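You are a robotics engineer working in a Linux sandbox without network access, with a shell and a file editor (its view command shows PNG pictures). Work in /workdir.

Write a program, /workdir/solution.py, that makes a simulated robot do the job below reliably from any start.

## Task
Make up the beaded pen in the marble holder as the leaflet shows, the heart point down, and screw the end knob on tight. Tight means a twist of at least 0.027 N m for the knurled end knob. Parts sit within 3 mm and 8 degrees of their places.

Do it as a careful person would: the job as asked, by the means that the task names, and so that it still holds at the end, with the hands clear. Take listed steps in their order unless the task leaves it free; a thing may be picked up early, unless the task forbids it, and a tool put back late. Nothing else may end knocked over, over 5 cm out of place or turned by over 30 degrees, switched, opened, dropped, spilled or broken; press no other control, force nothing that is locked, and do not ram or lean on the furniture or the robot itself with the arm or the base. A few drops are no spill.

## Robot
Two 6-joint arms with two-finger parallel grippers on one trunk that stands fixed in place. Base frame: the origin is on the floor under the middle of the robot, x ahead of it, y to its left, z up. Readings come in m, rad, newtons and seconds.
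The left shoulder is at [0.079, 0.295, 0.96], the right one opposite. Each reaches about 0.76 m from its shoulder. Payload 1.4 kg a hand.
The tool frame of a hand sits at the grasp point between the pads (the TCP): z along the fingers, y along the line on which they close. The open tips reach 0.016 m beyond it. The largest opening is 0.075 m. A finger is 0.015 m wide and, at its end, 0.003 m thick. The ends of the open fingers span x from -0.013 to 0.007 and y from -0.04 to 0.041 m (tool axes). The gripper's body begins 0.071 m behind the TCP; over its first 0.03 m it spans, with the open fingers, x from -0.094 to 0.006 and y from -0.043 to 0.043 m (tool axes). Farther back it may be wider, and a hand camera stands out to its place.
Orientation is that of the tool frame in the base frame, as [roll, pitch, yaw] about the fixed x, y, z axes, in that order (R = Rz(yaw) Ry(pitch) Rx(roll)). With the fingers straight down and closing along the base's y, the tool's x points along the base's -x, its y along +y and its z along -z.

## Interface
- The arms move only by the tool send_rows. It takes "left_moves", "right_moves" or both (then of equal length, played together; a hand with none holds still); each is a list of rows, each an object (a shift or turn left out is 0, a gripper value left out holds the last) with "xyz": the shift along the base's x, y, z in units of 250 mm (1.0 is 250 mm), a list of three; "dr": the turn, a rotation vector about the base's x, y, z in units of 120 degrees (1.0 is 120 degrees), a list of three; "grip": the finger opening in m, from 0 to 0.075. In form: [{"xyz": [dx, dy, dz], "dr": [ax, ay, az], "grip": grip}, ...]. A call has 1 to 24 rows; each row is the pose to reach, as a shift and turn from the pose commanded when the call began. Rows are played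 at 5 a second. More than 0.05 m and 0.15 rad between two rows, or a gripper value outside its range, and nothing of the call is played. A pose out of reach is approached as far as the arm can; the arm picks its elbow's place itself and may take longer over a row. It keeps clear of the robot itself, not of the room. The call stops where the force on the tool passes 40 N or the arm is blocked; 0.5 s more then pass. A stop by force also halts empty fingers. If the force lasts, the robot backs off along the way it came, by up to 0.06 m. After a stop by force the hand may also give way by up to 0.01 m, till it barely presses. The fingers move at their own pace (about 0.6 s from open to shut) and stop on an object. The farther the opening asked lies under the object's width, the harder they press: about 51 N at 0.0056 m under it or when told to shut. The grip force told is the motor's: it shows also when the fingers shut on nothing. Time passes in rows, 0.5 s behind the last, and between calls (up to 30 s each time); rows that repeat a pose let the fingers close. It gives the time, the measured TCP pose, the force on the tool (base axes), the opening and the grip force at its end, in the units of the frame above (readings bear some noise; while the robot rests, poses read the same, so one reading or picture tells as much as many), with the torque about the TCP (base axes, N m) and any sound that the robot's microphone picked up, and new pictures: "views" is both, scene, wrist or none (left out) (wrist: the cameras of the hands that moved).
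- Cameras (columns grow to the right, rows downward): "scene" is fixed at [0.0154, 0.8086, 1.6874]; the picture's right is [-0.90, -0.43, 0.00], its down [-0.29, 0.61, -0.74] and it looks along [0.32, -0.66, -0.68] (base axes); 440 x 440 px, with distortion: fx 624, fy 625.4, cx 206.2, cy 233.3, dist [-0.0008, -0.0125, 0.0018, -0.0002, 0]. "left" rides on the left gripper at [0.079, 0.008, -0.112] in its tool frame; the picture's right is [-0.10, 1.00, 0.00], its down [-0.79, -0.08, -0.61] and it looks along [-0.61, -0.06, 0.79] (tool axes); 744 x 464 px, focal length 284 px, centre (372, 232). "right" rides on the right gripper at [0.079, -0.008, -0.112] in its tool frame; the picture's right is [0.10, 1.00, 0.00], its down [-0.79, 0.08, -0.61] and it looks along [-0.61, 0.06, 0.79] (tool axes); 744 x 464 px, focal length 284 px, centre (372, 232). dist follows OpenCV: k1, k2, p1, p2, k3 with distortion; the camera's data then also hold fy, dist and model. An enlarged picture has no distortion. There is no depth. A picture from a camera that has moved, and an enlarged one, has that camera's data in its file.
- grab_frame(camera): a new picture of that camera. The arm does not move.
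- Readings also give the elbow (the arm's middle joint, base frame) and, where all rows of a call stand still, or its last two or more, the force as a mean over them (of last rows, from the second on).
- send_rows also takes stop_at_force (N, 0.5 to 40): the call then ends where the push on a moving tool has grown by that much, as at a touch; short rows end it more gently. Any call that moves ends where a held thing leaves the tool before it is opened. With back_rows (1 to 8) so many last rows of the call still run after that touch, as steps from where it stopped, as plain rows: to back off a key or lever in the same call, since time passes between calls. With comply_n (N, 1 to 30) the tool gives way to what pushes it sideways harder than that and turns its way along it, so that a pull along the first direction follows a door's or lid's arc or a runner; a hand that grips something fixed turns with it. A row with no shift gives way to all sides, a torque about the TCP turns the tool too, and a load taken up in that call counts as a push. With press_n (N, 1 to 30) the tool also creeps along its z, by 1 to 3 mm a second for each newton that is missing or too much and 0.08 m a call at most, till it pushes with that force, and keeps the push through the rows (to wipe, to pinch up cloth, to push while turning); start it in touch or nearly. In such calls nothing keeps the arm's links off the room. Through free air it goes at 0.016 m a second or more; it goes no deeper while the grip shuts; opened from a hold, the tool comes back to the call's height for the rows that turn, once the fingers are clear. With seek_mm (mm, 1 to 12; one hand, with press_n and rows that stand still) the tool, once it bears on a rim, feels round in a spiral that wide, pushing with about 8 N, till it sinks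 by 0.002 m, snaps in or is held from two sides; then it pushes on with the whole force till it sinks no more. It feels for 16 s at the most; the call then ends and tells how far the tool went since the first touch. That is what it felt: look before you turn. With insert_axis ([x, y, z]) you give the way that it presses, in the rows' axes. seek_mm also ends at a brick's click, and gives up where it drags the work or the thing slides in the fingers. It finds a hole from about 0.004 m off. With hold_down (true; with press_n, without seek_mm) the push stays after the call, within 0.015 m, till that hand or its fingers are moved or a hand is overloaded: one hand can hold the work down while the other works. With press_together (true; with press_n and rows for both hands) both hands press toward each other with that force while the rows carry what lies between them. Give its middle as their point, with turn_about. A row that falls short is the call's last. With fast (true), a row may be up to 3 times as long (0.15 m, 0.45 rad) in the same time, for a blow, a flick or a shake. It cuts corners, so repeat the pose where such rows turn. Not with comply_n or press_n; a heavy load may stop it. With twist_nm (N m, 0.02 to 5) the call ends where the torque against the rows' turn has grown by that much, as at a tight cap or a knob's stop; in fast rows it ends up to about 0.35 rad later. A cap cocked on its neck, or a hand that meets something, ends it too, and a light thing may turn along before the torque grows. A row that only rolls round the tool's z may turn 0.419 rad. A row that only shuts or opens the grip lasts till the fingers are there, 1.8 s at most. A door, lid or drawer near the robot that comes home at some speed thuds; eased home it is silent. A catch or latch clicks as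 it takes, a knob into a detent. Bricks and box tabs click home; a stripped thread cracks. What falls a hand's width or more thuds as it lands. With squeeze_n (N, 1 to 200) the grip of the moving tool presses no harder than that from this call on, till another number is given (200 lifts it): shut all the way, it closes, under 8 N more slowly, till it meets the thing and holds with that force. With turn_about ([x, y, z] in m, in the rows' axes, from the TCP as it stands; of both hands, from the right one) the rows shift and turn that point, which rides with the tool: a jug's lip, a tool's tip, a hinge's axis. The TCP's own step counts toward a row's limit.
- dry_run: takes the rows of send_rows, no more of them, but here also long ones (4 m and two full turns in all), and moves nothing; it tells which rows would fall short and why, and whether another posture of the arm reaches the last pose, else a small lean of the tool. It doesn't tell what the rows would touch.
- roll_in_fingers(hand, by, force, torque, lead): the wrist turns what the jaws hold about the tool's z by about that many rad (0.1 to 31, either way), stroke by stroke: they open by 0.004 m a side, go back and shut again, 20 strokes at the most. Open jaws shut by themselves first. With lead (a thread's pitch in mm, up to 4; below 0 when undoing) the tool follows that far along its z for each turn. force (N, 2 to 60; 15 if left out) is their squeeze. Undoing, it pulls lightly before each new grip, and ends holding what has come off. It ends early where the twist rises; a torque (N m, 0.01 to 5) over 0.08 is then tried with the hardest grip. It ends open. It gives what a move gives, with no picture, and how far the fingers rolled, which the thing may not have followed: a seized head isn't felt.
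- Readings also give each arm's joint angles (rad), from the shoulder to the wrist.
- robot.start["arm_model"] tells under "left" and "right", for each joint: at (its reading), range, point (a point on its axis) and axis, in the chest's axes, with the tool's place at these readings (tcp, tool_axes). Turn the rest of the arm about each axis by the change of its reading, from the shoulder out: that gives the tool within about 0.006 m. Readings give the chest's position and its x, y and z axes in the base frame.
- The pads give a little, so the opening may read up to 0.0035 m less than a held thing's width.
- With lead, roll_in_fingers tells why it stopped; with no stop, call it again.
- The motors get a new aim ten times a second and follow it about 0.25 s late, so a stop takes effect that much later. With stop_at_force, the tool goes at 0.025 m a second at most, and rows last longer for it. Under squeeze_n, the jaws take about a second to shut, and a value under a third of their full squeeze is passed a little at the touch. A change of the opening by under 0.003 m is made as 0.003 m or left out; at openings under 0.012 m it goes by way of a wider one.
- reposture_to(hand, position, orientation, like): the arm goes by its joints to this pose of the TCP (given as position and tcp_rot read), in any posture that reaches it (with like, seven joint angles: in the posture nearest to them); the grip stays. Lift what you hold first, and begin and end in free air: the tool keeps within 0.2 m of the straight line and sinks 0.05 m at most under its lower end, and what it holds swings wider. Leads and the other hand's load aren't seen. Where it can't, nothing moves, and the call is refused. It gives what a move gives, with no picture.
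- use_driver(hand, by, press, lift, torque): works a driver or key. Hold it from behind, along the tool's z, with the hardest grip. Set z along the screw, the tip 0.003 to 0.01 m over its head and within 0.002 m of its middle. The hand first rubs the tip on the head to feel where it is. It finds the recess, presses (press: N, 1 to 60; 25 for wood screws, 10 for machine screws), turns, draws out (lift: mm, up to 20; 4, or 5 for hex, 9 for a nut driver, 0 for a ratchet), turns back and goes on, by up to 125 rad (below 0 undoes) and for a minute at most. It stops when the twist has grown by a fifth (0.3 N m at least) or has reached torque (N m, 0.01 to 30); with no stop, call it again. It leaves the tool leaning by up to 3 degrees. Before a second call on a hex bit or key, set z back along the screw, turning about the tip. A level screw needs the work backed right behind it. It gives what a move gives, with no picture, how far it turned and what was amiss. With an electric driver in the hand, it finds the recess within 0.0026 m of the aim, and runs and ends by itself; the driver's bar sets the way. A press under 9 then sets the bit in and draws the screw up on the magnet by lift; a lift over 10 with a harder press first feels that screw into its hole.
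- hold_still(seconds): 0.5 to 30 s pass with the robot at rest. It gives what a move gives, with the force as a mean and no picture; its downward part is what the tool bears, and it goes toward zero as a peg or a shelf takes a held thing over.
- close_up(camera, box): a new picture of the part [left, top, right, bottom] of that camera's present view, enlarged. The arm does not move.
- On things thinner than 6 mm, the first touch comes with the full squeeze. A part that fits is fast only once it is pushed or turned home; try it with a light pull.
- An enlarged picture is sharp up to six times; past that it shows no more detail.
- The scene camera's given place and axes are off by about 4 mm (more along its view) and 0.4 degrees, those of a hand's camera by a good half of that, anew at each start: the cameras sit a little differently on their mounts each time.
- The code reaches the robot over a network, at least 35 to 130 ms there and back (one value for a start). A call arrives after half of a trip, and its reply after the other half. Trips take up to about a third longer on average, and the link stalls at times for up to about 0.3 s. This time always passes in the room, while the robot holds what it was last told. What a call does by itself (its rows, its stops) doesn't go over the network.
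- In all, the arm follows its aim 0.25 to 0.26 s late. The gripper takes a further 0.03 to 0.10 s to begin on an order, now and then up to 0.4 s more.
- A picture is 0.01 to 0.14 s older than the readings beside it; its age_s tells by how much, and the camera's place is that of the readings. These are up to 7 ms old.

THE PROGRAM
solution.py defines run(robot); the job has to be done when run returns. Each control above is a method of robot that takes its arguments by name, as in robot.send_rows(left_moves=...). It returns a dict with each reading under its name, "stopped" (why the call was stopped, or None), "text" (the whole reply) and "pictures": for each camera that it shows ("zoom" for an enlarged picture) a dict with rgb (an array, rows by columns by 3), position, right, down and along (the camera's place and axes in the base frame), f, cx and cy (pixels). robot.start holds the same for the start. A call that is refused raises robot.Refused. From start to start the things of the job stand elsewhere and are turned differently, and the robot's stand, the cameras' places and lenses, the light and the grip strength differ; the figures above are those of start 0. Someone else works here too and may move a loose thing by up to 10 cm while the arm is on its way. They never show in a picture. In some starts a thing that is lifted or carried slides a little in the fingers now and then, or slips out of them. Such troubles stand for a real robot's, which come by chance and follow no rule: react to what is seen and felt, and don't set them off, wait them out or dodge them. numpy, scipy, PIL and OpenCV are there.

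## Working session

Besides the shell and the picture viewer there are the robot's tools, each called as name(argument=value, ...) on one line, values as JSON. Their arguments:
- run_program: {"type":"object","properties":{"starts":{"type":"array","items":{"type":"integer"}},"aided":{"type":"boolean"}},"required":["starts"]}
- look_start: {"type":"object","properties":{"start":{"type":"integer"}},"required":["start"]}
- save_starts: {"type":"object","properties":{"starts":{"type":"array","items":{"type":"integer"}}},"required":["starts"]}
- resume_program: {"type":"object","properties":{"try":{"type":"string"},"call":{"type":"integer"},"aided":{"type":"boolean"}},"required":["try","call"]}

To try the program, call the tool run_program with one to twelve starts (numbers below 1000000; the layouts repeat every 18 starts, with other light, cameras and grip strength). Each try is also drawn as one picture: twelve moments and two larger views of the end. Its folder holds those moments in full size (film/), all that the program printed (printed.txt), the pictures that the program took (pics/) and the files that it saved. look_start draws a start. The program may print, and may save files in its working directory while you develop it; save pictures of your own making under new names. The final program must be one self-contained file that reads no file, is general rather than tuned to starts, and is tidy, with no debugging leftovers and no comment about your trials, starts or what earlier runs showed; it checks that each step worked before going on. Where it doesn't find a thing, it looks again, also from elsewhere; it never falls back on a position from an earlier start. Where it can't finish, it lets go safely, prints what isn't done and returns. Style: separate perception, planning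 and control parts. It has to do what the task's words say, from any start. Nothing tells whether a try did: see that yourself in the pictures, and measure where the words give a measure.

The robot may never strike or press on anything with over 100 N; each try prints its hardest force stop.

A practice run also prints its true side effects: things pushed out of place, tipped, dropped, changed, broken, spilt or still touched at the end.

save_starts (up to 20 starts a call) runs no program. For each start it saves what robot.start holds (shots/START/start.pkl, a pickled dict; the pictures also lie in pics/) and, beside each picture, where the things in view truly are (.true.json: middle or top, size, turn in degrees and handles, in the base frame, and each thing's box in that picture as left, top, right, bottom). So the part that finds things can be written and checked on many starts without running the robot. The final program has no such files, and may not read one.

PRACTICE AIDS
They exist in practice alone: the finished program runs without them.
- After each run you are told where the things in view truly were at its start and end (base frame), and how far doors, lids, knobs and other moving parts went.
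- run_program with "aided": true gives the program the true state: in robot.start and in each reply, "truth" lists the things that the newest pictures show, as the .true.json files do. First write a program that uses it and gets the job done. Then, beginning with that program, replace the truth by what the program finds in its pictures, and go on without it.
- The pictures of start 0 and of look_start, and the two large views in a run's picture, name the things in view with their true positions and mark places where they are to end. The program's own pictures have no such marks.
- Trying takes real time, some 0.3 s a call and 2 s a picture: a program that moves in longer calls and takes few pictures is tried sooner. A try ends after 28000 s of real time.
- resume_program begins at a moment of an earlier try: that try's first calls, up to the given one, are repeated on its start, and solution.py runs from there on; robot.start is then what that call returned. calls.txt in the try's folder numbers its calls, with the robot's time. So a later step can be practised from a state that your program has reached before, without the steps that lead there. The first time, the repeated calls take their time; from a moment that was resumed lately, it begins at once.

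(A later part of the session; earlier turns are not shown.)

```bash
cd /workdir; cat src/60_job.py
```

```text
# =============================================================================
# The job
# =============================================================================

ORDER = (BARREL,) + BEADS + (KNOB,)
MOST_SETBACKS = 14
PINCH = 0.003       # by which the fingers close on a round bead, which is soft
TOUCH = 0.004       # by which the fingertips are aimed below the table, to be sure to get down round a low part


class Job:
    """The leaflet's steps. After any setback the table is mapped anew and the work goes on from what is seen."""

    def __init__(self, robot):
        self.crew = Crew(robot)
        self.placed = 0             # so many parts of ORDER are seen to be in place
        self.unconfirmed = False    # the next one has been let go, and may be in place too
        self.tight = False
        self.attempts = 0           # to deliver the part in hand
        self.views = {}             # the pictures by which each loose part was identified

    @property
    def scene(self):
        return self.crew.scene

    @property
    def beads_on(self):
        return int(np.clip(self.placed - 1, 0, len(BEADS)))

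    def run(self):
        for _ in range(MOST_SETBACKS):
            try:
                self.crew.withdraw()
                self.take_stock()
                while self.placed < len(ORDER):
                    self.deliver(self.fetch(ORDER[self.placed]))
                self.tighten()
                self.crew.withdraw()
                print("The pen is made up and its knob is tight.")
                return
            except (Setback, self.crew.arms[0].robot.Refused) as setback:
                print("Setback:", setback)
                for arm in self.crew.arms:
                    arm.planner.shunned.append(arm.joints)
        self.give_up()

    def give_up(self):
        steps = [self.crew.withdraw] + [functools.partial(self.put_down, arm) for arm in self.crew.arms if arm.load]
        for step in steps + [self.crew.withdraw]:
            try:
                step()
            except (Setback, self.crew.arms[0].robot.Refused) as setback:
                print("Setback:", setback)
        missing = [f"the {kind.name} is not in place" for kind in ORDER[self.placed:]]
        print("Not done:", "; ".join(missing + ["the knob is not tight"] * (not self.tight)) or "the hands are not clear")

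    # ---- Knowing where things are

    def take_stock(self):
        """Map the table, and find the socket or the pen exactly."""
        self.crew.survey(with_pen=self.placed > 0 or self.unconfirmed)
        scene = self.scene
        if scene.pen:
            views = self.crew.inspect([scene.pen.at(-0.03), scene.pen.at(ROD_TOP + KNOB.height)], 0.015, scene.pen)
            self.read_pen(views, slack=0.0005)
            return
        scene.holder, scene.socket_yaw = locate_socket(self.crew.inspect(scene.holder, 0.02), scene.holder, fewest=2)
        self.placed, self.unconfirmed = 0, False
        scene.soundings.append(scene.holder - HOLDER_HEIGHT * UP)
        self.clear_holder()

    def read_pen(self, views, slack):
        """Locate the pen, and count the part that was last let go if it shows in its place."""
        scene, kind = self.scene, ORDER[min(self.placed, len(ORDER) - 1)]
        scene.pen, views = locate_pen(views, scene.pen, self.beads_on, slack=slack)
        scene.holder = scene.pen.at(MOUTH_LEVEL)
        if self.unconfirmed:
            seat = seat_of(kind, self.beads_on)
            height = seat if kind is BARREL else height_on_pen(views, scene.pen, kind, seat)
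            self.unconfirmed = False
            if height is None or abs(height - seat) > 0.004:
                return False
            self.placed += 1
        return True

    def examine(self, sighting):
        """Look closely at a sighting, and put what is found there in its place."""
        scene = self.scene
        points = [sighting.at(-0.1), sighting.at(0.1)] if sighting.kind is BARREL else sighting.p
        views = self.crew.inspect(points, 0.022)
        part = identify(views, sighting)
        scene.parts.remove(sighting)
        if part is None or any(other.identified and norm(other.p - part.p) < 0.008 for other in scene.parts):
            return
        scene.parts = [other for other in scene.parts if other.identified or part.block.aside(other.p) > 0.004] + [part]
        self.views[part] = views
        if part.kind is not BARREL and not scene.support(part):
            scene.soundings.append(np.r_[part.p[:2], part.foot])

    def find(self, kind):
        while True:
            for part in self.scene.parts:
                if part.identified and part.kind is kind:
                    return part
            sightings = [part for part in self.scene.parts if not part.identified and part.kind.colour == kind.colour]
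            if not sightings:
                raise Setback(f"the {kind.name} is not to be seen")
            self.examine(sightings[0])

    # ---- Taking parts up and setting them down

    def clear_holder(self):
        """Move those parts away from the holder that could hardly be taken once the pen stands in it."""
        def near_holder():
            return [part for part in self.scene.parts
                    if part.kind is not BARREL and norm((part.p - self.scene.holder)[:2]) < 0.11]

        if any(arm.load for arm in self.crew.arms):
            return
        while sightings := [part for part in near_holder() if not part.identified]:
            self.examine(sightings[0])
        for part in near_holder():
            way = plan_clearing(self.crew.planners, self.scene, part)
            if way:
                self.put_down(self.pick(way[0], part), way[1])

    def fetch(self, kind):
        """Get a part into one hand in such a way that it can go to its place. Returns that arm."""
        for arm in self.crew.arms:
            if arm.load and arm.load.kind is kind and self.attempts < 2:
                return arm
            if arm.load:
                self.put_down(arm)
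        for detours in range(3):
            part = self.find(kind)
            grasp, spot = FetchPlan(self.crew.planners, self.scene, self.beads_on).best(part, may_detour=not detours)
            arm = self.pick(grasp, part)
            if spot is None:
                return arm
            self.put_down(arm, spot)
        raise Setback(f"the {kind.name} cannot be held in a useful way")

    def pick(self, grasp, part):
        arm, kind = self.crew.arms[self.crew.planners.index(grasp.planner)], part.kind
        self.crew.park(arm.partner)
        arm.open(grasp.opening)
        p, R = grasp.tool_pose(part)
        self.crew.travel(arm, p + STANDOFF * UP, R)
        arm.settle(p + 0.022 * UP, R, tolerance=0.002)
        view = arm.zoom(part.points, 0.012)
        found = relocate(self.views[part] + [view], part)
        if found is None and sight_gap(part.p, view.place - part.p, self.scene.obstacles(without=self.scene.parts)) < 0:
            found = part
        if found is None or norm(found.p - part.p) > 0.005:
            raise Setback(f"the {kind.name} is not where it lay")
        p, R = grasp.tool_pose(found)
        arm.settle(p + 0.012 * UP, R, tolerance=0.001)
        on_table = kind is not BARREL and (p + fingertips(grasp.opening) @ R.T)[:, 2].min() < found.foot + 0.002
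        arm.move(p - TOUCH * on_table * UP, R, step=0.004, free=False)
        if not on_table:
            arm.settle(p, R, tolerance=0.0012, tries=2)
        if kind.is_ball:
            arm.pinch(grasp.load.width - PINCH)
        else:
            arm.shut(kind.squeeze)
        self.scene.parts.remove(part)
        arm.load, self.attempts = grasp.load_at(found, arm.pose[0], arm.opening), 0
        arm.shift(STANDOFF * UP, step=0.01, free=False)
        return arm

    def put_down(self, arm, pose=None):
        """Set the load down on the table at this tool pose, or at any free spot."""
        self.crew.park(arm.partner)
        if pose is None:
            ways = plan_put_downs(arm.planner, self.scene, arm.load, arm.partner.planner.parked_obstacle)
            if not ways:
                raise Setback(f"there is no room to set the {arm.load.kind.name} down")
            pose = ways[0][1]
        p, R = pose
        self.crew.travel(arm, p + STANDOFF * UP, R)
        arm.settle(p + 0.01 * UP, R, tolerance=0.001)
        p = p + (self.scene.table_at(p) - 0.001 - arm.load.part(p, R).foot) * UP
        arm.move(p, R, step=0.003, free=False)
        part = arm.load.part(*arm.pose)
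        self.scene.parts.append(part.as_sighting())
        arm.open(arm.load.width + 0.010)
        arm.shift(STANDOFF * UP, step=0.01, free=False)

    # ---- Putting parts on

    def deliver(self, worker):
        """Bring the worker's load to its place, let go, and see that it is there."""
        kind, self.attempts = worker.load.kind, self.attempts + 1
        self.crew.park(worker.partner)
        cost, turn = plan_delivery(worker.planner, self.scene, worker.load, self.beads_on,
                                   worker.partner.planner.parked_obstacle)
        if np.isinf(cost):
            raise Setback(f"the {kind.name} cannot be brought to its place as it is held")
        target, travel = target_of(self.scene, kind, self.beads_on)
        self.crew.travel(worker, *self.pose_over(worker, turn, HOVER + 0.02))
        self.post_watcher(worker, target, self.pose_over(worker, spin(-FIRST_TURN * (kind is KNOB)) @ turn, -travel))
        if kind is BARREL:
            self.insert_barrel(worker, turn)
        elif kind is KNOB:
            self.start_knob(worker, turn)
        else:
            self.thread_bead(worker, turn)
        self.let_go(worker)
        self.scene.pen = self.scene.pen or standing_pen(self.scene.holder)
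        if not self.read_pen(self.watch(worker), slack=[0.0001, 0.002]):
            self.unconfirmed = True
            raise Setback(f"the {kind.name} does not show on the pen")
        self.crew.rise(worker)

    def let_go(self, worker):
        self.unconfirmed = True
        worker.open(worker.load.width + 0.02)
        worker.shift(0.025 * UP, step=0.008, free=False)

    def post_watcher(self, worker, target, lowest):
        """Find a place from which the idle hand's camera makes out both the load and its target."""
        reason = "it cannot get near"
        for _ in self.crew.watch_posts(worker, target, lowest):
            try:
                self.measure(worker)
                return
            except Setback as setback:
                reason = setback
        raise Setback(f"the {worker.partner.side} camera has no view of the work: {reason}")

    def pose_over(self, worker, turn, gap):
        """The tool pose that holds the load's lower end that far over the rod's end or the socket."""
        kind = worker.load.kind
        lean = np.eye(3) if kind is BARREL else turn_onto(UP, self.scene.pen.axis)
        target = target_of(self.scene, kind, self.beads_on)[0]
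        return worker.load.tool_pose(target + (gap + kind.height / 2) * lean[:, 2], lean @ turn)

    def watch(self, worker):
        """Pictures of the work by the working hand and by the watching one."""
        pen = self.scene.pen
        points = [pen.at(-0.005), pen.at(ROD_TOP + 0.005)] if pen else [self.scene.holder]
        if worker.load:
            points.append(worker.load.part(*worker.pose).at(COLLAR_TOP))
        return [arm.zoom(points, 0.012) for arm in (worker, worker.partner)]

    def measure(self, worker):
        """Locate the load and its target. Returns where the load's lower end is from the target, across and along."""
        scene, load, (p, R) = self.scene, worker.load, worker.pose
        whole = close = self.watch(worker)
        if load.kind is not BARREL:
            close = [arm.zoom(load.part(p, R).points, 0.014) for arm in (worker, worker.partner)]
        part, close = locate_load(close, load)
        load.offset, load.turn = (part.p - p) @ R, R.T @ part.R
        views = [view.displaced(fitted.place - view.place) for view, fitted in zip(whole, close)]
        if load.kind is BARREL:
            if part.foot > scene.holder[2] + 0.007:
                mouth = locate_socket(views, scene.holder, fewest=1)[0]
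                if norm(mouth - scene.holder) > 0.010:
                    raise Setback("the holder is not where it stood")
                scene.holder = mouth
            offset = part.at(-ROD_TOP) - scene.holder
        else:
            scene.pen = locate_pen(views, scene.pen, self.beads_on, part)[0]
            offset = (part.at(-load.kind.height / 2) - scene.pen.at(ROD_TOP)) @ scene.pen.R
        return norm(offset[:2]), offset[2]

    def insert_barrel(self, worker, turn):
        for _ in range(5):
            worker.settle(*self.pose_over(worker, turn, HOVER), tolerance=0.0012, tries=2)
            if self.measure(worker)[0] < 0.002:
                break
        else:
            raise Setback("the barrel cannot be lined up")
        for twist in np.radians([0, 8, -8, 16, -16, 24, -24]):
            worker.move(*self.pose_over(worker, spin(twist) @ turn, -INSERTION), step=0.004,
                        pivot=worker.load.offset, free=False)
            across, along = self.measure(worker)
            if along < 0.005 - INSERTION:
                return
            if across > 0.005 or along > -0.005:
                break
        raise Setback("the barrel does not go into the socket")

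    def line_up(self, worker, turn):
        """Hover the load so that the shoulder alone will bring it onto the rod. Returns how far over the rod it is."""
        load, standing, joints = worker.load, self.scene.pen, None
        for attempt in range(10):
            if joints is None:
                joints, reached = worker.model.joints_for(*self.pose_over(worker, turn, 0.0), worker.joints)
                if not reached:
                    break
                joints = worker.raised(joints, HOVER)
            worker.swing_to(joints)
            along = self.measure(worker)[1]
            part, pen = load.part(*worker.pose), self.scene.pen
            if along < 0.003 and pen.p[2] > standing.p[2] + 0.005:
                worker.dip(pen.p[2] - standing.p[2])
                self.let_go(worker)
                raise Setback(f"the {load.kind.name} sticks on the rod")
            miss, joints = worker.landing(part.at(-load.kind.height / 2), pen.at(ROD_TOP))
            askew = angle_between(part.axis, pen.axis) > np.radians(3.5) or norm(joints - worker.joints) > 0.025
            if askew or not 0.4 * HOVER < along < 1.7 * HOVER:
                joints = None
            elif miss < 0.0008 + 0.00008 * attempt:
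                return along
        raise Setback(f"the {load.kind.name} cannot be lined up")

    def thread_bead(self, worker, turn):
        load = worker.load
        for _ in range(4):
            worker.dip(self.line_up(worker, turn) + 0.008)
            across, along = self.measure(worker)
            if across < 0.002 and along > -0.004:
                worker.dip(0.006)
                across, along = self.measure(worker)
            if across < 0.003 and along < -0.004:
                travel = target_of(self.scene, load.kind, self.beads_on)[1] - load.overhang
                worker.move(*self.pose_over(worker, turn, -travel), step=0.005, free=False)
                return
            worker.dip(along - HOVER)
        raise Setback(f"the {load.kind.name} does not go onto the rod")

    def start_knob(self, worker, turn):
        """Set the knob on the rod and give it a first turn."""
        for _ in range(4):
            along, standing = self.line_up(worker, turn), self.scene.pen
            try:
                worker.dip(along + 0.004)
                if self.thread_holds(worker, standing):
                    self.scene.pen = standing
                    worker.move(*self.pose_over(worker, spin(-FIRST_TURN) @ turn, -0.001), step=0.002,
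                                pivot=worker.load.offset, free=False)
                    return
            except Setback:
                if worker.load:         # taking the knob away might draw the pen out of the holder
                    self.let_go(worker)
                raise
        raise Setback("the knob does not go onto the rod")

    def thread_holds(self, worker, standing):
        """Pull lightly at the knob: either it comes away, or it lifts the pen a little."""
        for lift in (0.010, 0.005, 0.005):
            worker.dip(-lift)
            if self.measure(worker)[1] > 0.003:
                return False
            if self.scene.pen.p[2] > standing.p[2] + 0.003:
                return True
        raise Setback("it does not show whether the knob holds")

    def tighten(self):
        if not self.tight:
            self.placed, self.unconfirmed = len(ORDER) - 1, True        # after a setback the knob is looked for again
            Screwing(self.crew).run()
            self.placed, self.unconfirmed, self.tight = len(ORDER), False, True


def run(robot):
    Job(robot).run()
```

```bash
cd /workdir; cat src/35_locate.py src/30_fit.py
```

```text
# =============================================================================
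# Perception: exact poses from enlarged pictures
# =============================================================================

FOUND = 0.45        # share of its outline that has to show for a part to count as seen


def shade(view, point, metres):
    """The picture's brightness on a log scale, smoothed over that much at the point's distance."""
    grey = np.log(view.rgb.mean(2, dtype=np.float32) + 10)
    return cv2.GaussianBlur(grey, None, max(metres * view.f / view.depth(point), 0.5))


def find_bore(views, centre):
    """The direction of a round bead's bore, from the dark mouths that show and those that fail to."""
    k = np.arange(2500) + 0.5
    axes = level(k * 2.399963) * np.sqrt(1 - (k / len(k)) ** 2)[:, None] + (k / len(k))[:, None] * UP
    first = unit(np.cross(axes, [0.6, 0.8, 0.0]))
    angles = np.arange(10)[:, None] * np.pi / 5
    around = np.cos(angles) * first[:, None] + np.sin(angles) * np.cross(axes, first)[:, None]
    scores = np.zeros(len(axes))
    for view in views:
        toward, image = unit(view.place - centre), shade(view, centre, 0.0003)
        facing = axes @ toward
        ends = (axes * np.sign(facing)[:, None])[:, None]
        mouth = view.sample(image, view.project(centre + 0.006 * ends + 0.0011 * around)).mean(1)
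        rim = view.sample(image, view.project(centre + 0.007 * ends + 0.0033 * around))
        contrast = np.clip(np.percentile(rim, 25, axis=1) - mouth, 0, 1.2)
        scores += np.clip((np.abs(facing) - 0.2) / 0.35, 0, 1) * (contrast - 0.15)
    weights = np.maximum(scores - scores.max() + 0.1, 0) * (np.abs(axes @ axes[scores.argmax()]) > 0.97)
    axis = np.linalg.eigh((axes.T * weights) @ axes)[1][:, -1]
    return axis * np.sign(axis[2] + 1e-9)


def lying_along(axis):
    """A part's frame with its bore along the axis and its y level."""
    return spin(heading(axis)) @ rot([0, angle_between(axis, UP), 0])


def resting_guesses(sighting):
    """Each part that has the sighted colour, in each way in which it may lie."""
    if sighting.kind is BARREL:
        turned = [spin(end + nudge) @ sighting.R for end in (0, np.pi) for nudge in np.linspace(-0.1, 0.1, 5)]
        return [(Part(BARREL, sighting.p - PINK_MIDDLE * R[:, 2], R), 0.05) for R in turned]
    return [(Part(kind, sighting.p, spin(np.radians(yaw)) @ rot(turn)), 0.2 if period else 0.001)
            for kind in (PURPLE, GREEN, HEART, SPACER, KNOB) if kind.colour == sighting.kind.colour
            for turn, period in kind.rests for yaw in range(0, period or 1, 30)]


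def identify(views, sighting):
    """The part that enlarged pictures from different sides show at a sighted place, or None."""
    best, best_score = None, FOUND
    for guess, yaw_spread in resting_guesses(sighting):
        prior = spread_about(np.eye(3), 0.006, [0.015, 0.015, yaw_spread])
        fit = fit_outline(guess.kind.pieces, views, guess.p, guess.R, prior, reach=0.010, slack=0.0005)
        excess = max(spill(view, guess.kind.pieces, fit.p, fit.R) for view in fit.views) * (guess.kind is not BARREL)
        score = fit.support - excess + 0.03 * (guess.axis[2] > 0.99)
        if score > best_score and min(fit.supports) > 0.6 * FOUND:
            best, best_score = (guess, fit), score
    if best is None:
        return None
    guess, fit = best
    R = spin(heading((fit.R @ guess.R.T)[:, 0])) @ guess.R
    if guess.kind.is_ball:
        axis = find_bore(fit.views, fit.p)
        R = np.eye(3) if axis[2] > np.cos(np.radians(25)) else lying_along(axis)
    return Part(guess.kind, fit.p, R, True)


def relocate(views, part):
    """A resting part's pose as the last picture shows it, with the earlier ones for depth; None if it is gone."""
    turning = not part.kind.is_ball and (part.axis[2] < 0.99 or part.kind is HEART)
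    slack = [0.0007 if view.model is views[-1].model else 0.002 for view in views[:-1]] + [0.0001]
    for first, rise in ((0, 0.004), (-1, 0.0005)):      # if the pictures disagree, the last one alone has to do
        prior = spread_about(np.eye(3), [0.004, 0.004, rise], [0.002, 0.002, 0.05 if turning else 0.002])
        fit = fit_outline(part.kind.pieces, views[first:], part.p, part.R, prior, slack=slack[first:])
        if fit.supports[-1] - spill(fit.views[-1], part.kind.pieces, fit.p, fit.R) > 0.9 * FOUND:
            return replace(part, p=fit.p, R=fit.R)
    return None


def socket_in(view, guess):
    """The ray to the socket's mouth and the heading of one of its flats, or None if it does not show."""
    def shifts_within(wide, high, step):
        aside, upward = combinations_of(*(np.arange(-reach, reach + 1e-6, step) for reach in (wide, high)))
        offsets = np.outer(aside, across) + np.outer(upward, np.cross(toward, across))
        return (view.project(guess + offsets) - view.project(guess))[:, None]

    def values(points, shifts):
        return view.sample(image, view.project(guess + points.reshape(-1, 3)) + shifts)

    toward = unit(view.place - guess)
    across = unit(np.cross(UP, toward))
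    image, shifts = shade(view, guess, 0.0002), shifts_within(0.012, 0.003 + 0.011 * toward[2], 0.0005)
    disc, ring = turned_solid([(1.5, -1.5), (3.5, -1.5)], 12), turned_solid([(9, 0), (11, 0)], 12)
    darkness = np.percentile(values(ring, shifts), 35, axis=1) - values(disc, shifts).mean(1)
    if darkness.max() < 0.42:
        return None
    shifts, image = shifts[darkness.argmax()] + shifts_within(0.003, 0.002, 0.0002), np.exp(image / 2)
    yaws, scores = np.radians(np.arange(0, 60, 2)), []
    for yaw in yaws:
        out, along = (level(yaw + start + np.arange(6) * np.pi / 3)[:, None] for start in (0, np.pi / 2))
        edges = np.array([apothem * (out + np.linspace(-0.45, 0.45, 6)[:, None] * along) + z * UP
                          for apothem, z in ((0.00525, -0.00155), (0.0068, 0.0))])
        steps = values(edges + 0.0003 * out, shifts) - values(edges - 0.0003 * out, shifts)
        scores.append(np.sqrt(np.abs(steps.reshape(len(shifts), 12, -1).mean(2))).sum(1))
    k, j = np.unravel_index(np.argmax(scores), (len(yaws), len(shifts)))
    return view.ray(view.project(guess) + shifts[j, 0]), yaws[k]


def locate_socket(views, guess, fewest):
    """The socket's mouth and the heading of one of its flats. It has to show in so many of the pictures."""
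    seen = [(view.place, *found) for view in views if (found := socket_in(view, guess))]
    if len(seen) < fewest:
        raise Setback("the holder's socket does not show")
    places, rays, yaws = map(np.array, zip(*seen))
    return nearest_point(places, rays, guess), np.angle(np.exp(6j * yaws).sum()) / 6


def fit_fingers(view, hand):
    """The fit that displaces a picture so that this hand's fingers show where they are."""
    p, R, opening = hand
    return fit_outline(finger_ends(opening), [view], p, R, spread_about(R, 1e-5, 1e-3), 0.010, 0.008, p)


def mend_mount(model, views):
    """Correct a camera's place on its hand, across its line of sight, by where its own fingers show."""
    shifts = [(fit_fingers(view, view.hands[0]).views[0].place - view.place) @ view.axes for view in views]
    model.mount_place = model.mount_place + model.mount_axes[:, :2] @ np.median(shifts, 0)[:2]


def locate_load(views, load):
    """The held part, from the holding hand's picture and then the watching one's, and the pictures made to agree.

    The part may have slid along the pads, and turned about the line on which they close.
    """
    (own, watching), kind, slack = views, load.kind, 0.003
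    part, pieces = load.part(own.tcp, own.tool), kind.pieces
    fingers = fit_fingers(watching, own.hands[0])
    if fingers.support > FOUND:
        watching, slack = fingers.views[0], 0.0007
    if kind.soft:
        squash = np.eye(3) - max(0.0, 1 - own.opening / load.width) * np.outer(load.turn[1], load.turn[1])
        pieces = tuple((colour, points @ squash) for colour, points in pieces)

    def fit_turned(angle, slid):
        turn, pad = rot(angle * own.tool[:, 1]), own.tcp + PAD_DEPTHS[0] * own.tool[:, 2]
        prior = spread_about(own.tool, [slid, 0.0005, slid], 0.002 if kind.is_ball else [0.015, 20 * slid, 0.015])
        return fit_outline(pieces, [own, watching], pad + turn @ (part.p - pad), turn @ part.R, prior,
                           0.003 + 1.5 * slid, [0.0003, slack])

    fit = fit_turned(0.0, 0.002)
    if min(fit.supports) < 0.75:
        angles = np.radians([0] if kind.is_ball else np.arange(-3, 4) * (4 if kind is BARREL else 10))
        other = max((fit_turned(angle, 0.004) for angle in angles), key=lambda other: sum(other.supports))
        fit = other if sum(other.supports) > sum(fit.supports) + 0.15 else fit
    if min(fit.supports) < 0.7 * FOUND:
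        raise Setback(f"the {kind.name} does not show between the fingers")
    return replace(part, p=fit.p, R=fit.R), fit.views


def locate_pen(views, pen, count, before=None, slack=0.00005):
    """The standing pen with so many beads on, and the pictures made to agree. before is a part over the rod's end."""
    def fit_from(guess):
        pieces = pen_pieces(count) + (((None, (before.points - guess.p) @ guess.R),) if before else ())
        prior = spread_about(np.eye(3), 0.004, [0.025, 0.025, 0.002])
        return fit_outline(pieces, views, guess.p, guess.R, prior, 0.008, slack, before and before.p)

    upright = Part(BARREL, pen.at(MOUTH_LEVEL) - MOUTH_LEVEL * UP, turn_onto(pen.axis, UP) @ pen.R)
    fit = max(map(fit_from, (pen, upright)), key=lambda fit: fit.support)
    if min(fit.supports) < 0.6 * FOUND:
        raise Setback("the pen is not where it stood")
    return replace(pen, p=fit.p, R=fit.R), fit.views


def height_on_pen(views, pen, kind, expected):
    """How high in the barrel's frame a part of this kind sits on the rod, if it is near that height; else None."""
    prior = spread_about(pen.R, [0.0007, 0.0007, 0.004], [0.02, 0.02, 0.2 if kind is HEART else 0.002])
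    fits = [fit_outline(kind.pieces, views, pen.at(expected), pen.R @ spin(np.radians(yaw)), prior, 0.005, 0.0003)
            for yaw in range(0, kind.rests[0][1] or 1, 30)]
    fit = max(fits, key=lambda fit: fit.support)
    offset = (fit.p - pen.p) @ pen.R
    return offset[2] if fit.support > FOUND and norm(offset[:2]) < 0.002 else None
# =============================================================================
# Perception: fitting a part's outline
# =============================================================================

CHROMAS = {"purple": (0.20, -0.38), "green": (-0.36, 0.22), "red": (1.0, -0.22), "pink": (0.45, -0.15),
           "wood": (0.25, 0.40)}


def chroma(rgb):
    """Log ratios red to green and green to blue, which shading leaves alone."""
    logs = np.log(np.asarray(rgb, np.float32) + 10)
    return logs[..., :2] - logs[..., 1:]


def likeness(view, colour):
    """For each pixel, from 0 to 1, how much it has the colour."""
    if colour == "dark" and colour not in view.cache:
        view.cache[colour] = np.clip(np.log(160 / (view.rgb.max(2).astype(np.float32) + 1)), 0, 1.2)
    if colour not in view.cache:
        warm, yellow = np.moveaxis(chroma(view.rgb) - view.model.white, -1, 0)
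        if colour == "gold":
            value = (yellow - 0.33 - 1.5 * np.maximum(np.abs(warm - 0.22) - 0.15, 0)) / 0.35
        else:
            x, y = np.array(CHROMAS[colour]) / np.sum(np.square(CHROMAS[colour]))
            along, across = x * warm + y * yellow, np.abs(x * yellow - y * warm)
            value = (along - 1.2 * np.maximum(across - 0.15, 0) - 0.2) / 0.5
            if colour == "pink":
                value = np.minimum(value, (2.0 - along) / 0.4)
        value = np.clip(value, 0, 1).astype(np.float32)
        view.cache[colour] = with_glints(view, value) if colour == "gold" else value
    return view.cache[colour]


def with_glints(view, metal):
    """The likeness of a metal, with the narrow white glints on it filled in."""
    def disc(angle):
        return cv2.getStructuringElement(cv2.MORPH_ELLIPSE, (int(angle * view.f) | 1,) * 2)

    glints = cv2.morphologyEx((view.rgb[..., :2].min(2) > 235).astype(np.uint8), cv2.MORPH_TOPHAT, disc(0.016))
    beside = cv2.dilate((metal > 0.6).astype(np.uint8), disc(0.026))
    return cv2.morphologyEx(np.maximum(metal, glints & beside), cv2.MORPH_CLOSE, disc(0.006))


def hidden(view, points, solids):
    """Whether one of the convex solids, given by their face planes, lies between the camera and each point."""
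    covered = np.zeros(len(points), bool)
    for planes in solids:
        start = planes[:, :3] @ view.place + planes[:, 3]
        rate = (points - view.place) @ planes[:, :3].T
        crossing = -start / np.where(np.abs(rate) < 1e-9, 1e-9, rate)
        enters = np.where(rate < 0, crossing, 0).max(1)
        leaves = np.where(rate >= 0, crossing, 1).min(1)
        covered |= np.maximum(enters, 0) < np.minimum(leaves, 1)
    return covered


def hand_solids(view):
    """Face planes of the hands as they stood when the picture was taken."""
    if "hands" not in view.cache:
        view.cache["hands"] = [ConvexHull(p + piece @ R.T).equations - [0, 0, 0, 0.0004]
                               for p, R, opening in view.hands for piece in hand_pieces(opening)]
    return view.cache["hands"]


def outline(view, pieces, p, R):
    """Samples along the visible outline of each piece: colour, points, pixels and outward normals.

    A piece without a colour only hides others.
    """
    placed = [p + points @ R.T for _, points in pieces]
    distances = [norm(points.mean(0) - view.place) for points in placed]
    rims = []
    for points in placed:
        pixels = view.project(points)
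        order = cv2.convexHull(pixels.astype(np.float32), returnPoints=False).ravel()
        sides = np.roll(pixels[order], -1, 0) - pixels[order]
        rims.append((points[order], pixels[order], sides, unit(sides[:, ::-1] * [1, -1])))
    samples = []
    for k, ((colour, _), (corners, pixels, sides, normals)) in enumerate(zip(pieces, rims)):
        if colour is None:
            continue
        ends = np.r_[0, np.cumsum(norm(sides))]
        count = int(np.clip(ends[-1] / 4, 24, 500))
        at = (np.arange(count) + 0.5) / count * ends[-1]
        side = np.clip(np.searchsorted(ends, at) - 1, 0, len(sides) - 1)
        share = ((at - ends[side]) / np.maximum(np.diff(ends)[side], 1e-9))[:, None]
        points = corners[side] + share * (np.roll(corners, -1, 0) - corners)[side]
        seen = view.project(points)
        keep = view.inside(seen, 3) & (view.depth(points) > 0.03)
        for other, (_, other_pixels, _, other_normals) in enumerate(rims):
            if other != k and (pieces[other][0] == colour or distances[other] < distances[k]):
                keep &= (seen @ other_normals.T - np.sum(other_pixels * other_normals, 1)).max(1) > 1.0
        if colour != "dark":
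            keep[keep] = ~hidden(view, points[keep], hand_solids(view))
        if keep.any():
            samples.append((colour, points[keep], seen[keep], normals[side][keep]))
    return samples


def bulk_in_sight(view, part):
    """How well the visible outline of a held part fixes it sideways, even if it sits a little deeper in the fingers."""
    deeper = part.p - 0.002 * view.other_hand[1][:, 2]
    sideways = unit(view.project(deeper + 0.001 * np.cross(view.place - deeper, UP)) - view.project(deeper))
    facing = np.concatenate([[0.0]] + [normals @ sideways for *_, normals in outline(view, part.kind.pieces, deeper, part.R)])
    return np.sum(facing ** 2) ** 0.5 + 0.5 * min(np.sum(facing.clip(0) ** 2), np.sum(facing.clip(None, 0) ** 2)) ** 0.5 \
        + 0.1 * min(len(facing), 24)


def find_steps(view, image, pixels, normals, reach, window):
    """Along each normal: how far off the image falls most clearly, and by how much. Lengths are in pixels."""
    step = max(0.5, min(reach, window) / 6)
    half, span = int(np.ceil(reach / step)), max(2, int(round(window / step)))
    offsets = (np.arange(-half - span, half + span) + 0.5) * step
    values = view.sample(image, pixels[:, None] + offsets[:, None] * normals[:, None])
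    sums = np.hstack([np.zeros((len(values), 1)), np.cumsum(values, 1)])
    falls = (2 * sums[:, span:-span] - sums[:, :-2 * span] - sums[:, 2 * span:]) / span
    places = np.arange(-half, half + 1) * step
    best = np.clip(np.argmax(falls * (1 - 0.4 * (places / places[-1]) ** 2), 1), 1, 2 * half - 1)
    before, peak, after = (falls[np.arange(len(falls)), best + k] for k in (-1, 0, 1))
    between = np.clip(0.5 * (after - before) / np.maximum(2 * peak - before - after, 1e-3), -1, 1)
    return places[best] + between * step, peak


def best_displacement(view, pieces, p, R, reach):
    """The camera's displacement, within about reach, at which the outline finds most of its colour edge."""
    scale = view.f / max(view.depth(p), 0.05)
    steps = np.arange(-reach, reach + 1e-6, 0.0005) * scale
    shifts = np.stack(np.meshgrid(steps, steps), -1).reshape(-1, 1, 2)
    scores, count = np.zeros(len(shifts)), 0
    for colour, _, pixels, normals in outline(view, pieces, p, R):
        image = cv2.GaussianBlur(likeness(view, colour), None, 0.0003 * scale)
        every = max(1, len(pixels) // 40)
        inner, outer = (view.sample(image, shifts + (pixels + side * 0.0006 * scale * normals)[::every])
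                        for side in (-1, 1))
        scores += every * np.clip(inner - 2 * outer, -0.2, 0.5).sum(1)
        count += len(pixels)
    shift = shifts[np.argmax(scores - 0.04 * count * (norm(shifts[:, 0]) / steps[-1]) ** 2), 0]
    return p - view.place - norm(p - view.place) * view.ray(view.project(p) + shift)


def spill(view, pieces, p, R):
    """The share of the outline beyond which the part's colour goes on."""
    beyond = [view.sample(likeness(view, colour),
                          (pixels + 0.0015 * view.f / view.depth(points)[:, None] * normals)[None])[0] > 0.5
              for colour, points, pixels, normals in outline(view, pieces, p, R)]
    return float(np.mean(np.concatenate(beyond))) if beyond else 0.0


@dataclass
class Fit:
    p: np.ndarray
    R: np.ndarray
    support: float          # share of the visible outline that the pictures bear out
    supports: list          # the same for each picture
    views: list             # the pictures, displaced so that they agree


def information(axes, spread):
    """Information matrix of a vector that is known to these spreads along the given axes."""
    return axes @ np.diag(np.broadcast_to(spread, 3) ** -2.0) @ axes.T


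def spread_about(axes, shift, turn):
    """Information matrix of a pose that is known to these shifts and turns along the given axes."""
    return block_diag(information(axes, shift), information(axes, turn))


def fit_outline(pieces, views, p, R, prior, reach=0.006, slack=0.001, anchor=None):
    """Move a guessed pose till the part's outline lies on its colour edges in all the pictures.

    prior is the guess's information matrix. Each camera may be out of place by about slack, and by more along its
    line of sight to the anchor. Blur and shading may make the part look a little fatter or leaner in each picture.
    """
    guess_p, guess_R, swell = p, R, 0.0002
    flaws = np.array([(*best_displacement(view, pieces, p, R, reach), 0.0) for view in views])
    for view, spread in zip(views, np.broadcast_to(slack, len(views))):
        camera = (information(np.eye(3), spread) if anchor is None
                  else information(frame_around(anchor - view.place), [spread, spread, 0.004]))
        prior = block_diag(prior, camera, swell ** -2)
    for search in (0.002, 0.002, 0.0016, 0.0012, 0.001, 0.0008, 0.0008):
        normal, pull = prior.copy(), -prior @ np.r_[p - guess_p, rotvec(R @ guess_R.T), flaws.ravel()]
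        agreeing, seen = np.zeros(len(views)), np.zeros(len(views))
        for k, view in enumerate(views):
            scale, moved = view.f / max(view.depth(p), 0.05), view.displaced(flaws[k, :3])
            for colour, points, _, normals in outline(view, pieces, p, R):
                pixels = moved.project(points) + flaws[k, 3] * scale * normals
                misses, falls = find_steps(view, likeness(view, colour), pixels, normals,
                                           max(search * scale, 2.5), max(0.0008 * scale, 1.5))
                local = (points - moved.place) @ view.axes
                along = np.column_stack([normals, -np.sum(normals * local[:, :2], 1) / local[:, 2]])
                along = along @ view.axes.T * view.f / local[:, 2:]
                slopes = np.zeros((len(points), len(pull)))
                slopes[:, :6] = np.hstack([along, np.cross(points - p, along)])
                slopes[:, 6 + 4 * k:9 + 4 * k], slopes[:, 9 + 4 * k] = -along, scale
                tolerance = max(0.3 * search * scale, 1.0)
                weights = np.clip((falls - 0.15) / 0.4, 0, 1) / (1 + (misses / tolerance) ** 2) ** 2
                weights /= 5 * max(0.00015 * scale, 0.8) ** 2
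                normal += (slopes.T * weights) @ slopes
                pull += slopes.T @ (weights * misses)
                agreeing[k] += np.sum((falls > 0.25) & (np.abs(misses) < max(0.0005 * scale, 1.3)))
                seen[k] += len(points)
        change = np.linalg.solve(normal, pull)
        p, R, flaws = p + change[:3], rot(change[3:6]) @ R, flaws + change[6:].reshape(-1, 4)
        flaws[:, 3] = np.clip(flaws[:, 3], -2 * swell, 2 * swell)
    supports = agreeing / np.maximum(seen, 12)
    support = float(np.average(supports, weights=np.minimum(seen, 30) + 1e-6))
    return Fit(p, R, support, list(supports), [view.displaced(flaw[:3]) for view, flaw in zip(views, flaws)])
```

```bash
cd /workdir; cat dev/lg.sh; cat dev/devrun.py; W=220 dev/lg.sh 041_start56 440 560
```

```text
#!/bin/bash
# lg.sh RUNDIR [from] [to]  short log
awk -v a=${2:-0} -v b=${3:-99999} -F'[][]' '{n=$2+0; if(n>=a&&n<=b) print}' /workdir/runs/$1/log.txt | grep -v "^\[[0-9]*\]  \+\(pen\|socket\|load\)" | cut -c1-${W:-170}
"""dev wrapper: logs, saved views, checkpoints"""
from harness import *
import traceback
np.set_printoptions(precision=1,suppress=True,linewidth=200)
LOG=[None];T0=time.time()
def log(*a):
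    if LOG[0] is None: LOG[0]=open('log.txt','w')
    print('[%d]'%COUNT[0],*[__import__('re').sub(r'array|np.float64|\.0(?=\D)','',str(round(x,2) if isinstance(x,float) else x)).replace('  ',' ') for x in a],file=LOG[0],flush=True)
def mm(v): return np.round(np.asarray(v,float)*1000,1)
def dg(v): return np.round(np.degrees(v),1)
def keep(v):
    w=copy.copy(v);w.rgb=None;w.cache={};v.n=w.n=COUNT[0]
    os.makedirs('v',exist_ok=True);pickle.dump((w,dict(TRUTH)),open('v/%d.pkl'%COUNT[0],'wb'))
    cv2.imwrite('v/%d.png'%COUNT[0],v.rgb[...,::-1],[cv2.IMWRITE_PNG_COMPRESSION,1])
def wrap_fn(owner,name,after=None,before=None):
    f=getattr(owner,name)
    @functools.wraps(f)
    def g(*a,**k):
        if before: before(*a,**k)
        r=f(*a,**k)
        if after: after(r,*a,**k)
        return r
    setattr(owner,name,g)
KN={'purple bead':PURPLE,'gold spacer':SPACER,'heart bead':HEART,'green bead':GREEN,'knurled end knob':KNOB,'pen barrel':BARREL}
NK={v.name:k for k,v in KN.items()}
def truth_of(kind,p):
    ts=TRUTH.get(NK[kind.name])
    if not ts: return ''
    t=min(ts,key=lambda t:norm(np.array(t['centre'])-p))
    return 'T-off %s yaw %s tilt %s'%(mm(p-np.array(t['centre'])),t['yaw'],t['tilt'])
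def pd(p): return 'None' if p is None else '%s %s ax%s yaw%d %s'%(p.kind.name,mm(p.p),dg(p.axis[:2]) if p.axis[2]>0.9 else 'lying %d/%d'%(dg(heading(p.axis)),dg(np.arcsin(p.axis[2]))),dg(heading(p.R[:,0])),truth_of(p.kind,p.p))
def gd(g):
    R=g.load.picked_with;u=g.load.turn[:,2]
    return '%s yaw%4d tilt%3d lean%3d hold%3d w%4.1f o%2d gz%.1f c%.2f'%(g.planner.model.side[0],np.degrees(heading(np.cross(R[:,1],UP))),np.degrees(np.arctan2(-R[2,0],-R[2,2])),np.degrees(np.arcsin(R[2,1])),np.degrees(np.arctan2(-u[0],-u[2])),g.load.width*1000,g.opening*1000,g.load.offset[2]*1000,g.cost)
FITS=[];CALLS=[]
def ns(views): return [getattr(v,'n',None) for v in views]
def record(name):
    def b(views,*a,**k):
        FITS.clear();os.makedirs('c',exist_ok=True)
        vs=[]
        for v in views: w=copy.copy(v);w.rgb=None;w.cache={};vs.append(w)
        pickle.dump((vs,a,k,dict(TRUTH)),open('c/%d_%s_%d.pkl'%(COUNT[0],name,len(CALLS)),'wb'));CALLS.append(name)
    return b
def sup(): return np.round(max(FITS,key=lambda f:f.support).supports,2).tolist() if FITS else None
def kind_reduce(k): return (getattr,(sys.modules['lib'].KINDS_,k.name))
class _K: pass
def _kind(name): return [k for k in KN.values() if k.name==name][0]
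Kind.__reduce__=lambda k:(_kind,(k.name,))
SENDS=[]
def install():
    def bs(a,aims,grip=(),**o): a._b=(a.motors.copy(),a.joints.copy(),a.aim.copy(),a.lag.state.copy())
    wrap_fn(Arm,'send',lambda r,a,aims,grip=None,**o:SENDS.append((COUNT[0],a.side,*a._b,np.array(aims),a.motors.copy(),a.joints.copy(),grip,o,getattr(a,'_path',None))) or setattr(a,'_path',None),bs)
    wrap_fn(Arm,'follow',None,lambda a,path,free=True,**o:setattr(a,'_path',(np.array(path),free)))
    wrap_fn(Arm,'zoom',lambda v,*a,**k:keep(v));wrap_fn(Arm,'look',lambda v,*a,**k:keep(v))
    wrap_fn(lib,'fit_outline',lambda f,*a,**k:FITS.append(f))
    wrap_fn(lib,'calibrate',lambda r,*a:log('calib %.2f'%r))
    wrap_fn(lib,'read_scene',lambda s,*a:log('scene table',mm(s.table),'holder',mm(s.holder),'pen',bool(s.pen),'walls',len(s.walls),'blocks',len(s.blocks),[(p.kind.name[:3],*mm(p.p).astype(int).tolist()) for p in s.parts]),record('read_scene'))
    wrap_fn(lib,'identify',lambda p,V,s:log('identify',ns(V),s.kind.name,mm(s.p),'->',pd(p),sup()),record('identify'))
    wrap_fn(lib,'relocate',lambda p,V,s:log(' relocate',ns(V),p and mm(p.p-s.p),pd(p),sup()),record('relocate'))
    wrap_fn(lib,'locate_socket',lambda r,V,g,**k:log(' socket',ns(V),r and (mm(r[0]),mm(r[0]-g),dg(r[1])),[(t['centre'],t['yaw']) for t in TRUTH.get('marble pen holder',[])]),record('locate_socket'))
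    wrap_fn(lib,'locate_load',lambda r,V,l:log('  load',ns(V),'off',mm((r[0].p-V[0].tcp)@V[0].tool),pd(r[0]),'F%.2f'%FITS[0].support,np.round([f for f in FITS if f.p is r[0].p][0].supports,2).tolist(),len(FITS),mm(r[1][1].place-V[1].place)),record('locate_load'))
    wrap_fn(lib,'locate_pen',lambda r,V,*a,**k:log('  pen',ns(V),pd(r[0]),sup()),record('locate_pen'))
    wrap_fn(lib,'height_on_pen',lambda r,V,pen,K,e:log('  height',K.name,r and mm(r),'expected',mm(e),sup()),record('height_on_pen'))
    wrap_fn(Job,'pick',lambda a,j,g,p:log('picked opening',mm(a.opening)),lambda j,g,p:log('PICK',p.kind.name,gd(g)))
    wrap_fn(Arm,'shut',lambda r,a,s:log('  shut',s,mm(a.opening),'at',mm(a.pose[0])))
    wrap_fn(Arm,'pinch',lambda r,a,s:log('  pinch',mm(a.opening),a.grip_force,'at',mm(a.pose[0])))
    wrap_fn(lib,'mend_mount',None,lambda m,V:log('mount',m.side,[(mm((f.views[0].place-v.place)@v.axes),round(f.support,2)) for v in V for f in [fit_fingers(v,v.hands[0])]]))
    wrap_fn(Job,'put_down',None,lambda j,a,pose=None:log('PUT DOWN',pose and mm(pose[0])))
    wrap_fn(Arm,'landing',lambda r,a,p,t:log('  landing miss',mm(r[0]),'wrist',mm((r[1]-a.joints)[WRIST])))
    wrap_fn(Arm,'dip',lambda r,a,by:log('  dip',mm(by),'went',mm(a.model.pose(a._b[1])[0][2]-a.pose[0][2]),mm(a.motors-a._b[0])))
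    wrap_fn(Job,'measure',lambda r,j,w:log(' => across, along',mm(r)))
    wrap_fn(Job,'post_watcher',lambda r,c,w,t,l:log(' watcher dist',mm(norm(w.partner.view().place-t)),'elev',90-dg(angle_between(w.partner.view().place-t,UP)),'az diff',dg(wrap(heading(w.partner.view().place-t)-heading(w.view().place-t))),'worker yaw',dg(heading(np.cross(w.pose[1][:,1],UP)))))
    wrap_fn(Screwing,'stroke',lambda r,s,R,sq,**k:log(' stroke',sq,k,r,'yaw',dg(heading(np.cross(s.arm.pose[1][:,1],UP)))))
    wrap_fn(Screwing,'run',None,lambda s:log('SCREW',s.arm.side,dg(heading(np.cross(s.first[:,1],UP))),dg(heading(np.cross(s.last[:,1],UP))),'tilt',dg(np.arccos(-s.first[2,2]))))
    def cp(j,*a):
        log('---- step',j.placed,'real %ds'%(time.time()-T0),'cpu %ds'%time.process_time())
        for V in j.views.values():
            for v in V: v.cache={}
        pickle.dump((j,dict(TRUTH),COUNT[0]),open('cp%d.pkl'%COUNT[0],'wb'))
    wrap_fn(Job,'fetch',None,cp);wrap_fn(Job,'deliver',None,cp)
    wrap_fn(Screwing,'__init__',None,lambda s,c:cp(JOB[0]))
    f=Setback.__init__
    def init(e,*a): f(e,*a);log('SETBACK',*a)
    Setback.__init__=init
JOB=[None]
def go(robot,resume=None,setbacks=3):
    lib.MOST_SETBACKS=setbacks
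    install();r=attach(robot)
    try:
        if resume:
            j=JOB[0]=restore(resume);skip=[Crew.withdraw,Job.take_stock]
            def once(o,n):
                f=getattr(o,n)
                def g(*a): setattr(o,n,f)
                setattr(o,n,g)
            once(Crew,'withdraw');once(Job,'take_stock')
        else: j=JOB[0]=Job(r)
        j.run()
    except Exception:
        log(traceback.format_exc());print(traceback.format_exc()[-1500:])
    pickle.dump(SENDS,open('sends.pkl','wb'))
    log('END real %ds'%(time.time()-T0),'cpu %ds'%time.process_time())
[441]  => across, along [1.3 7.1]
[441]  landing miss 1.5 wrist [-6.7 2. ]
[446]  => across, along [2.7 9.9]
[446]  landing miss 2.4 wrist [10.5 -0.6]
[451]  => across, along [1. 9.8]
[451]  landing miss 0.7 wrist [2.9 0.7]
[452]  dip 17.8 went 16.3 [-0.1 24.3 8.9 -2.  2.  1.1]
[456]  => across, along [ 1.1 -6.3]
[461]  height green bead 66.2 expected 66.0 [0.91, 0.94]
[462] ---- step 6 real 746s cpu 103s
[462] PICK end knob l yaw -29 tilt 40 lean 0 hold 40 w14 o26 gz12.2 c0.33
[469]  relocate [217, 220, 469] [ 0.8 -0.3 -1.8] end knob [476.7 109.9 739.8] ax[-0. -0.] yaw0 T-off [-11.3 -1.1 -8.2] yaw 98 tilt 0 [1, 1, 0.93]
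[473]  shut 9 13.3 at [472.8 113.4 749.1]
[474] picked opening 13.3
[474] ---- step 6 real 766s cpu 105s
[482]  => across, along [ 3.2 27.7]
[482]  watcher dist 284.2 elev 1.2 az diff 55.6 worker yaw -10.0
[487]  => across, along [ 2.5 11.4]
[487]  landing miss 2.4 wrist [ 5.4 -11.9]
[492]  => across, along [ 2.2 11.5]
[492]  landing miss 2.0 wrist [6.5 6.7]
[492] SETBACK the end knob cannot be lined up
[535] scene table 731.0 holder [594. 72. 775.] pen True walls 1 blocks 11 [('hea', 486, -294, 753), ('hea', 486, -266, 753)]
[540] ---- step 6 real 891s cpu 119s
[540] ---- step 6 real 891s cpu 119s
[544] SETBACK the left arm did not get through: stopped in row 3 (left hand): the force on the tool passed its limit at 40 N (the readings are from after the stop); the commanded pose is now the measured one
[545] SETBACK the left arm did not get through: stopped in row 7 (left hand): the force on the tool passed its limit at 40 N (the readings are from after the stop); the commanded pose is now the measured one
[546] SETBACK the left arm did not get through: stopped in row 8 (left hand): the force on the tool passed its limit at 40 N (the readings are from after the stop); the commanded pose is now the measured one
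[547] SETBACK the left arm did not get through: stopped in row 8 (left hand): the force on the tool passed its limit at 40 N (the readings are from after the stop); the commanded pose is now the measured one
[548] SETBACK the left arm did not get through: stopped in row 4 (left hand): the force on the tool passed its limit at 40 N (the readings are from after the stop); the commanded pose is now the measured one
[548] PUT DOWN None
[558] END real 923s cpu 120s
```

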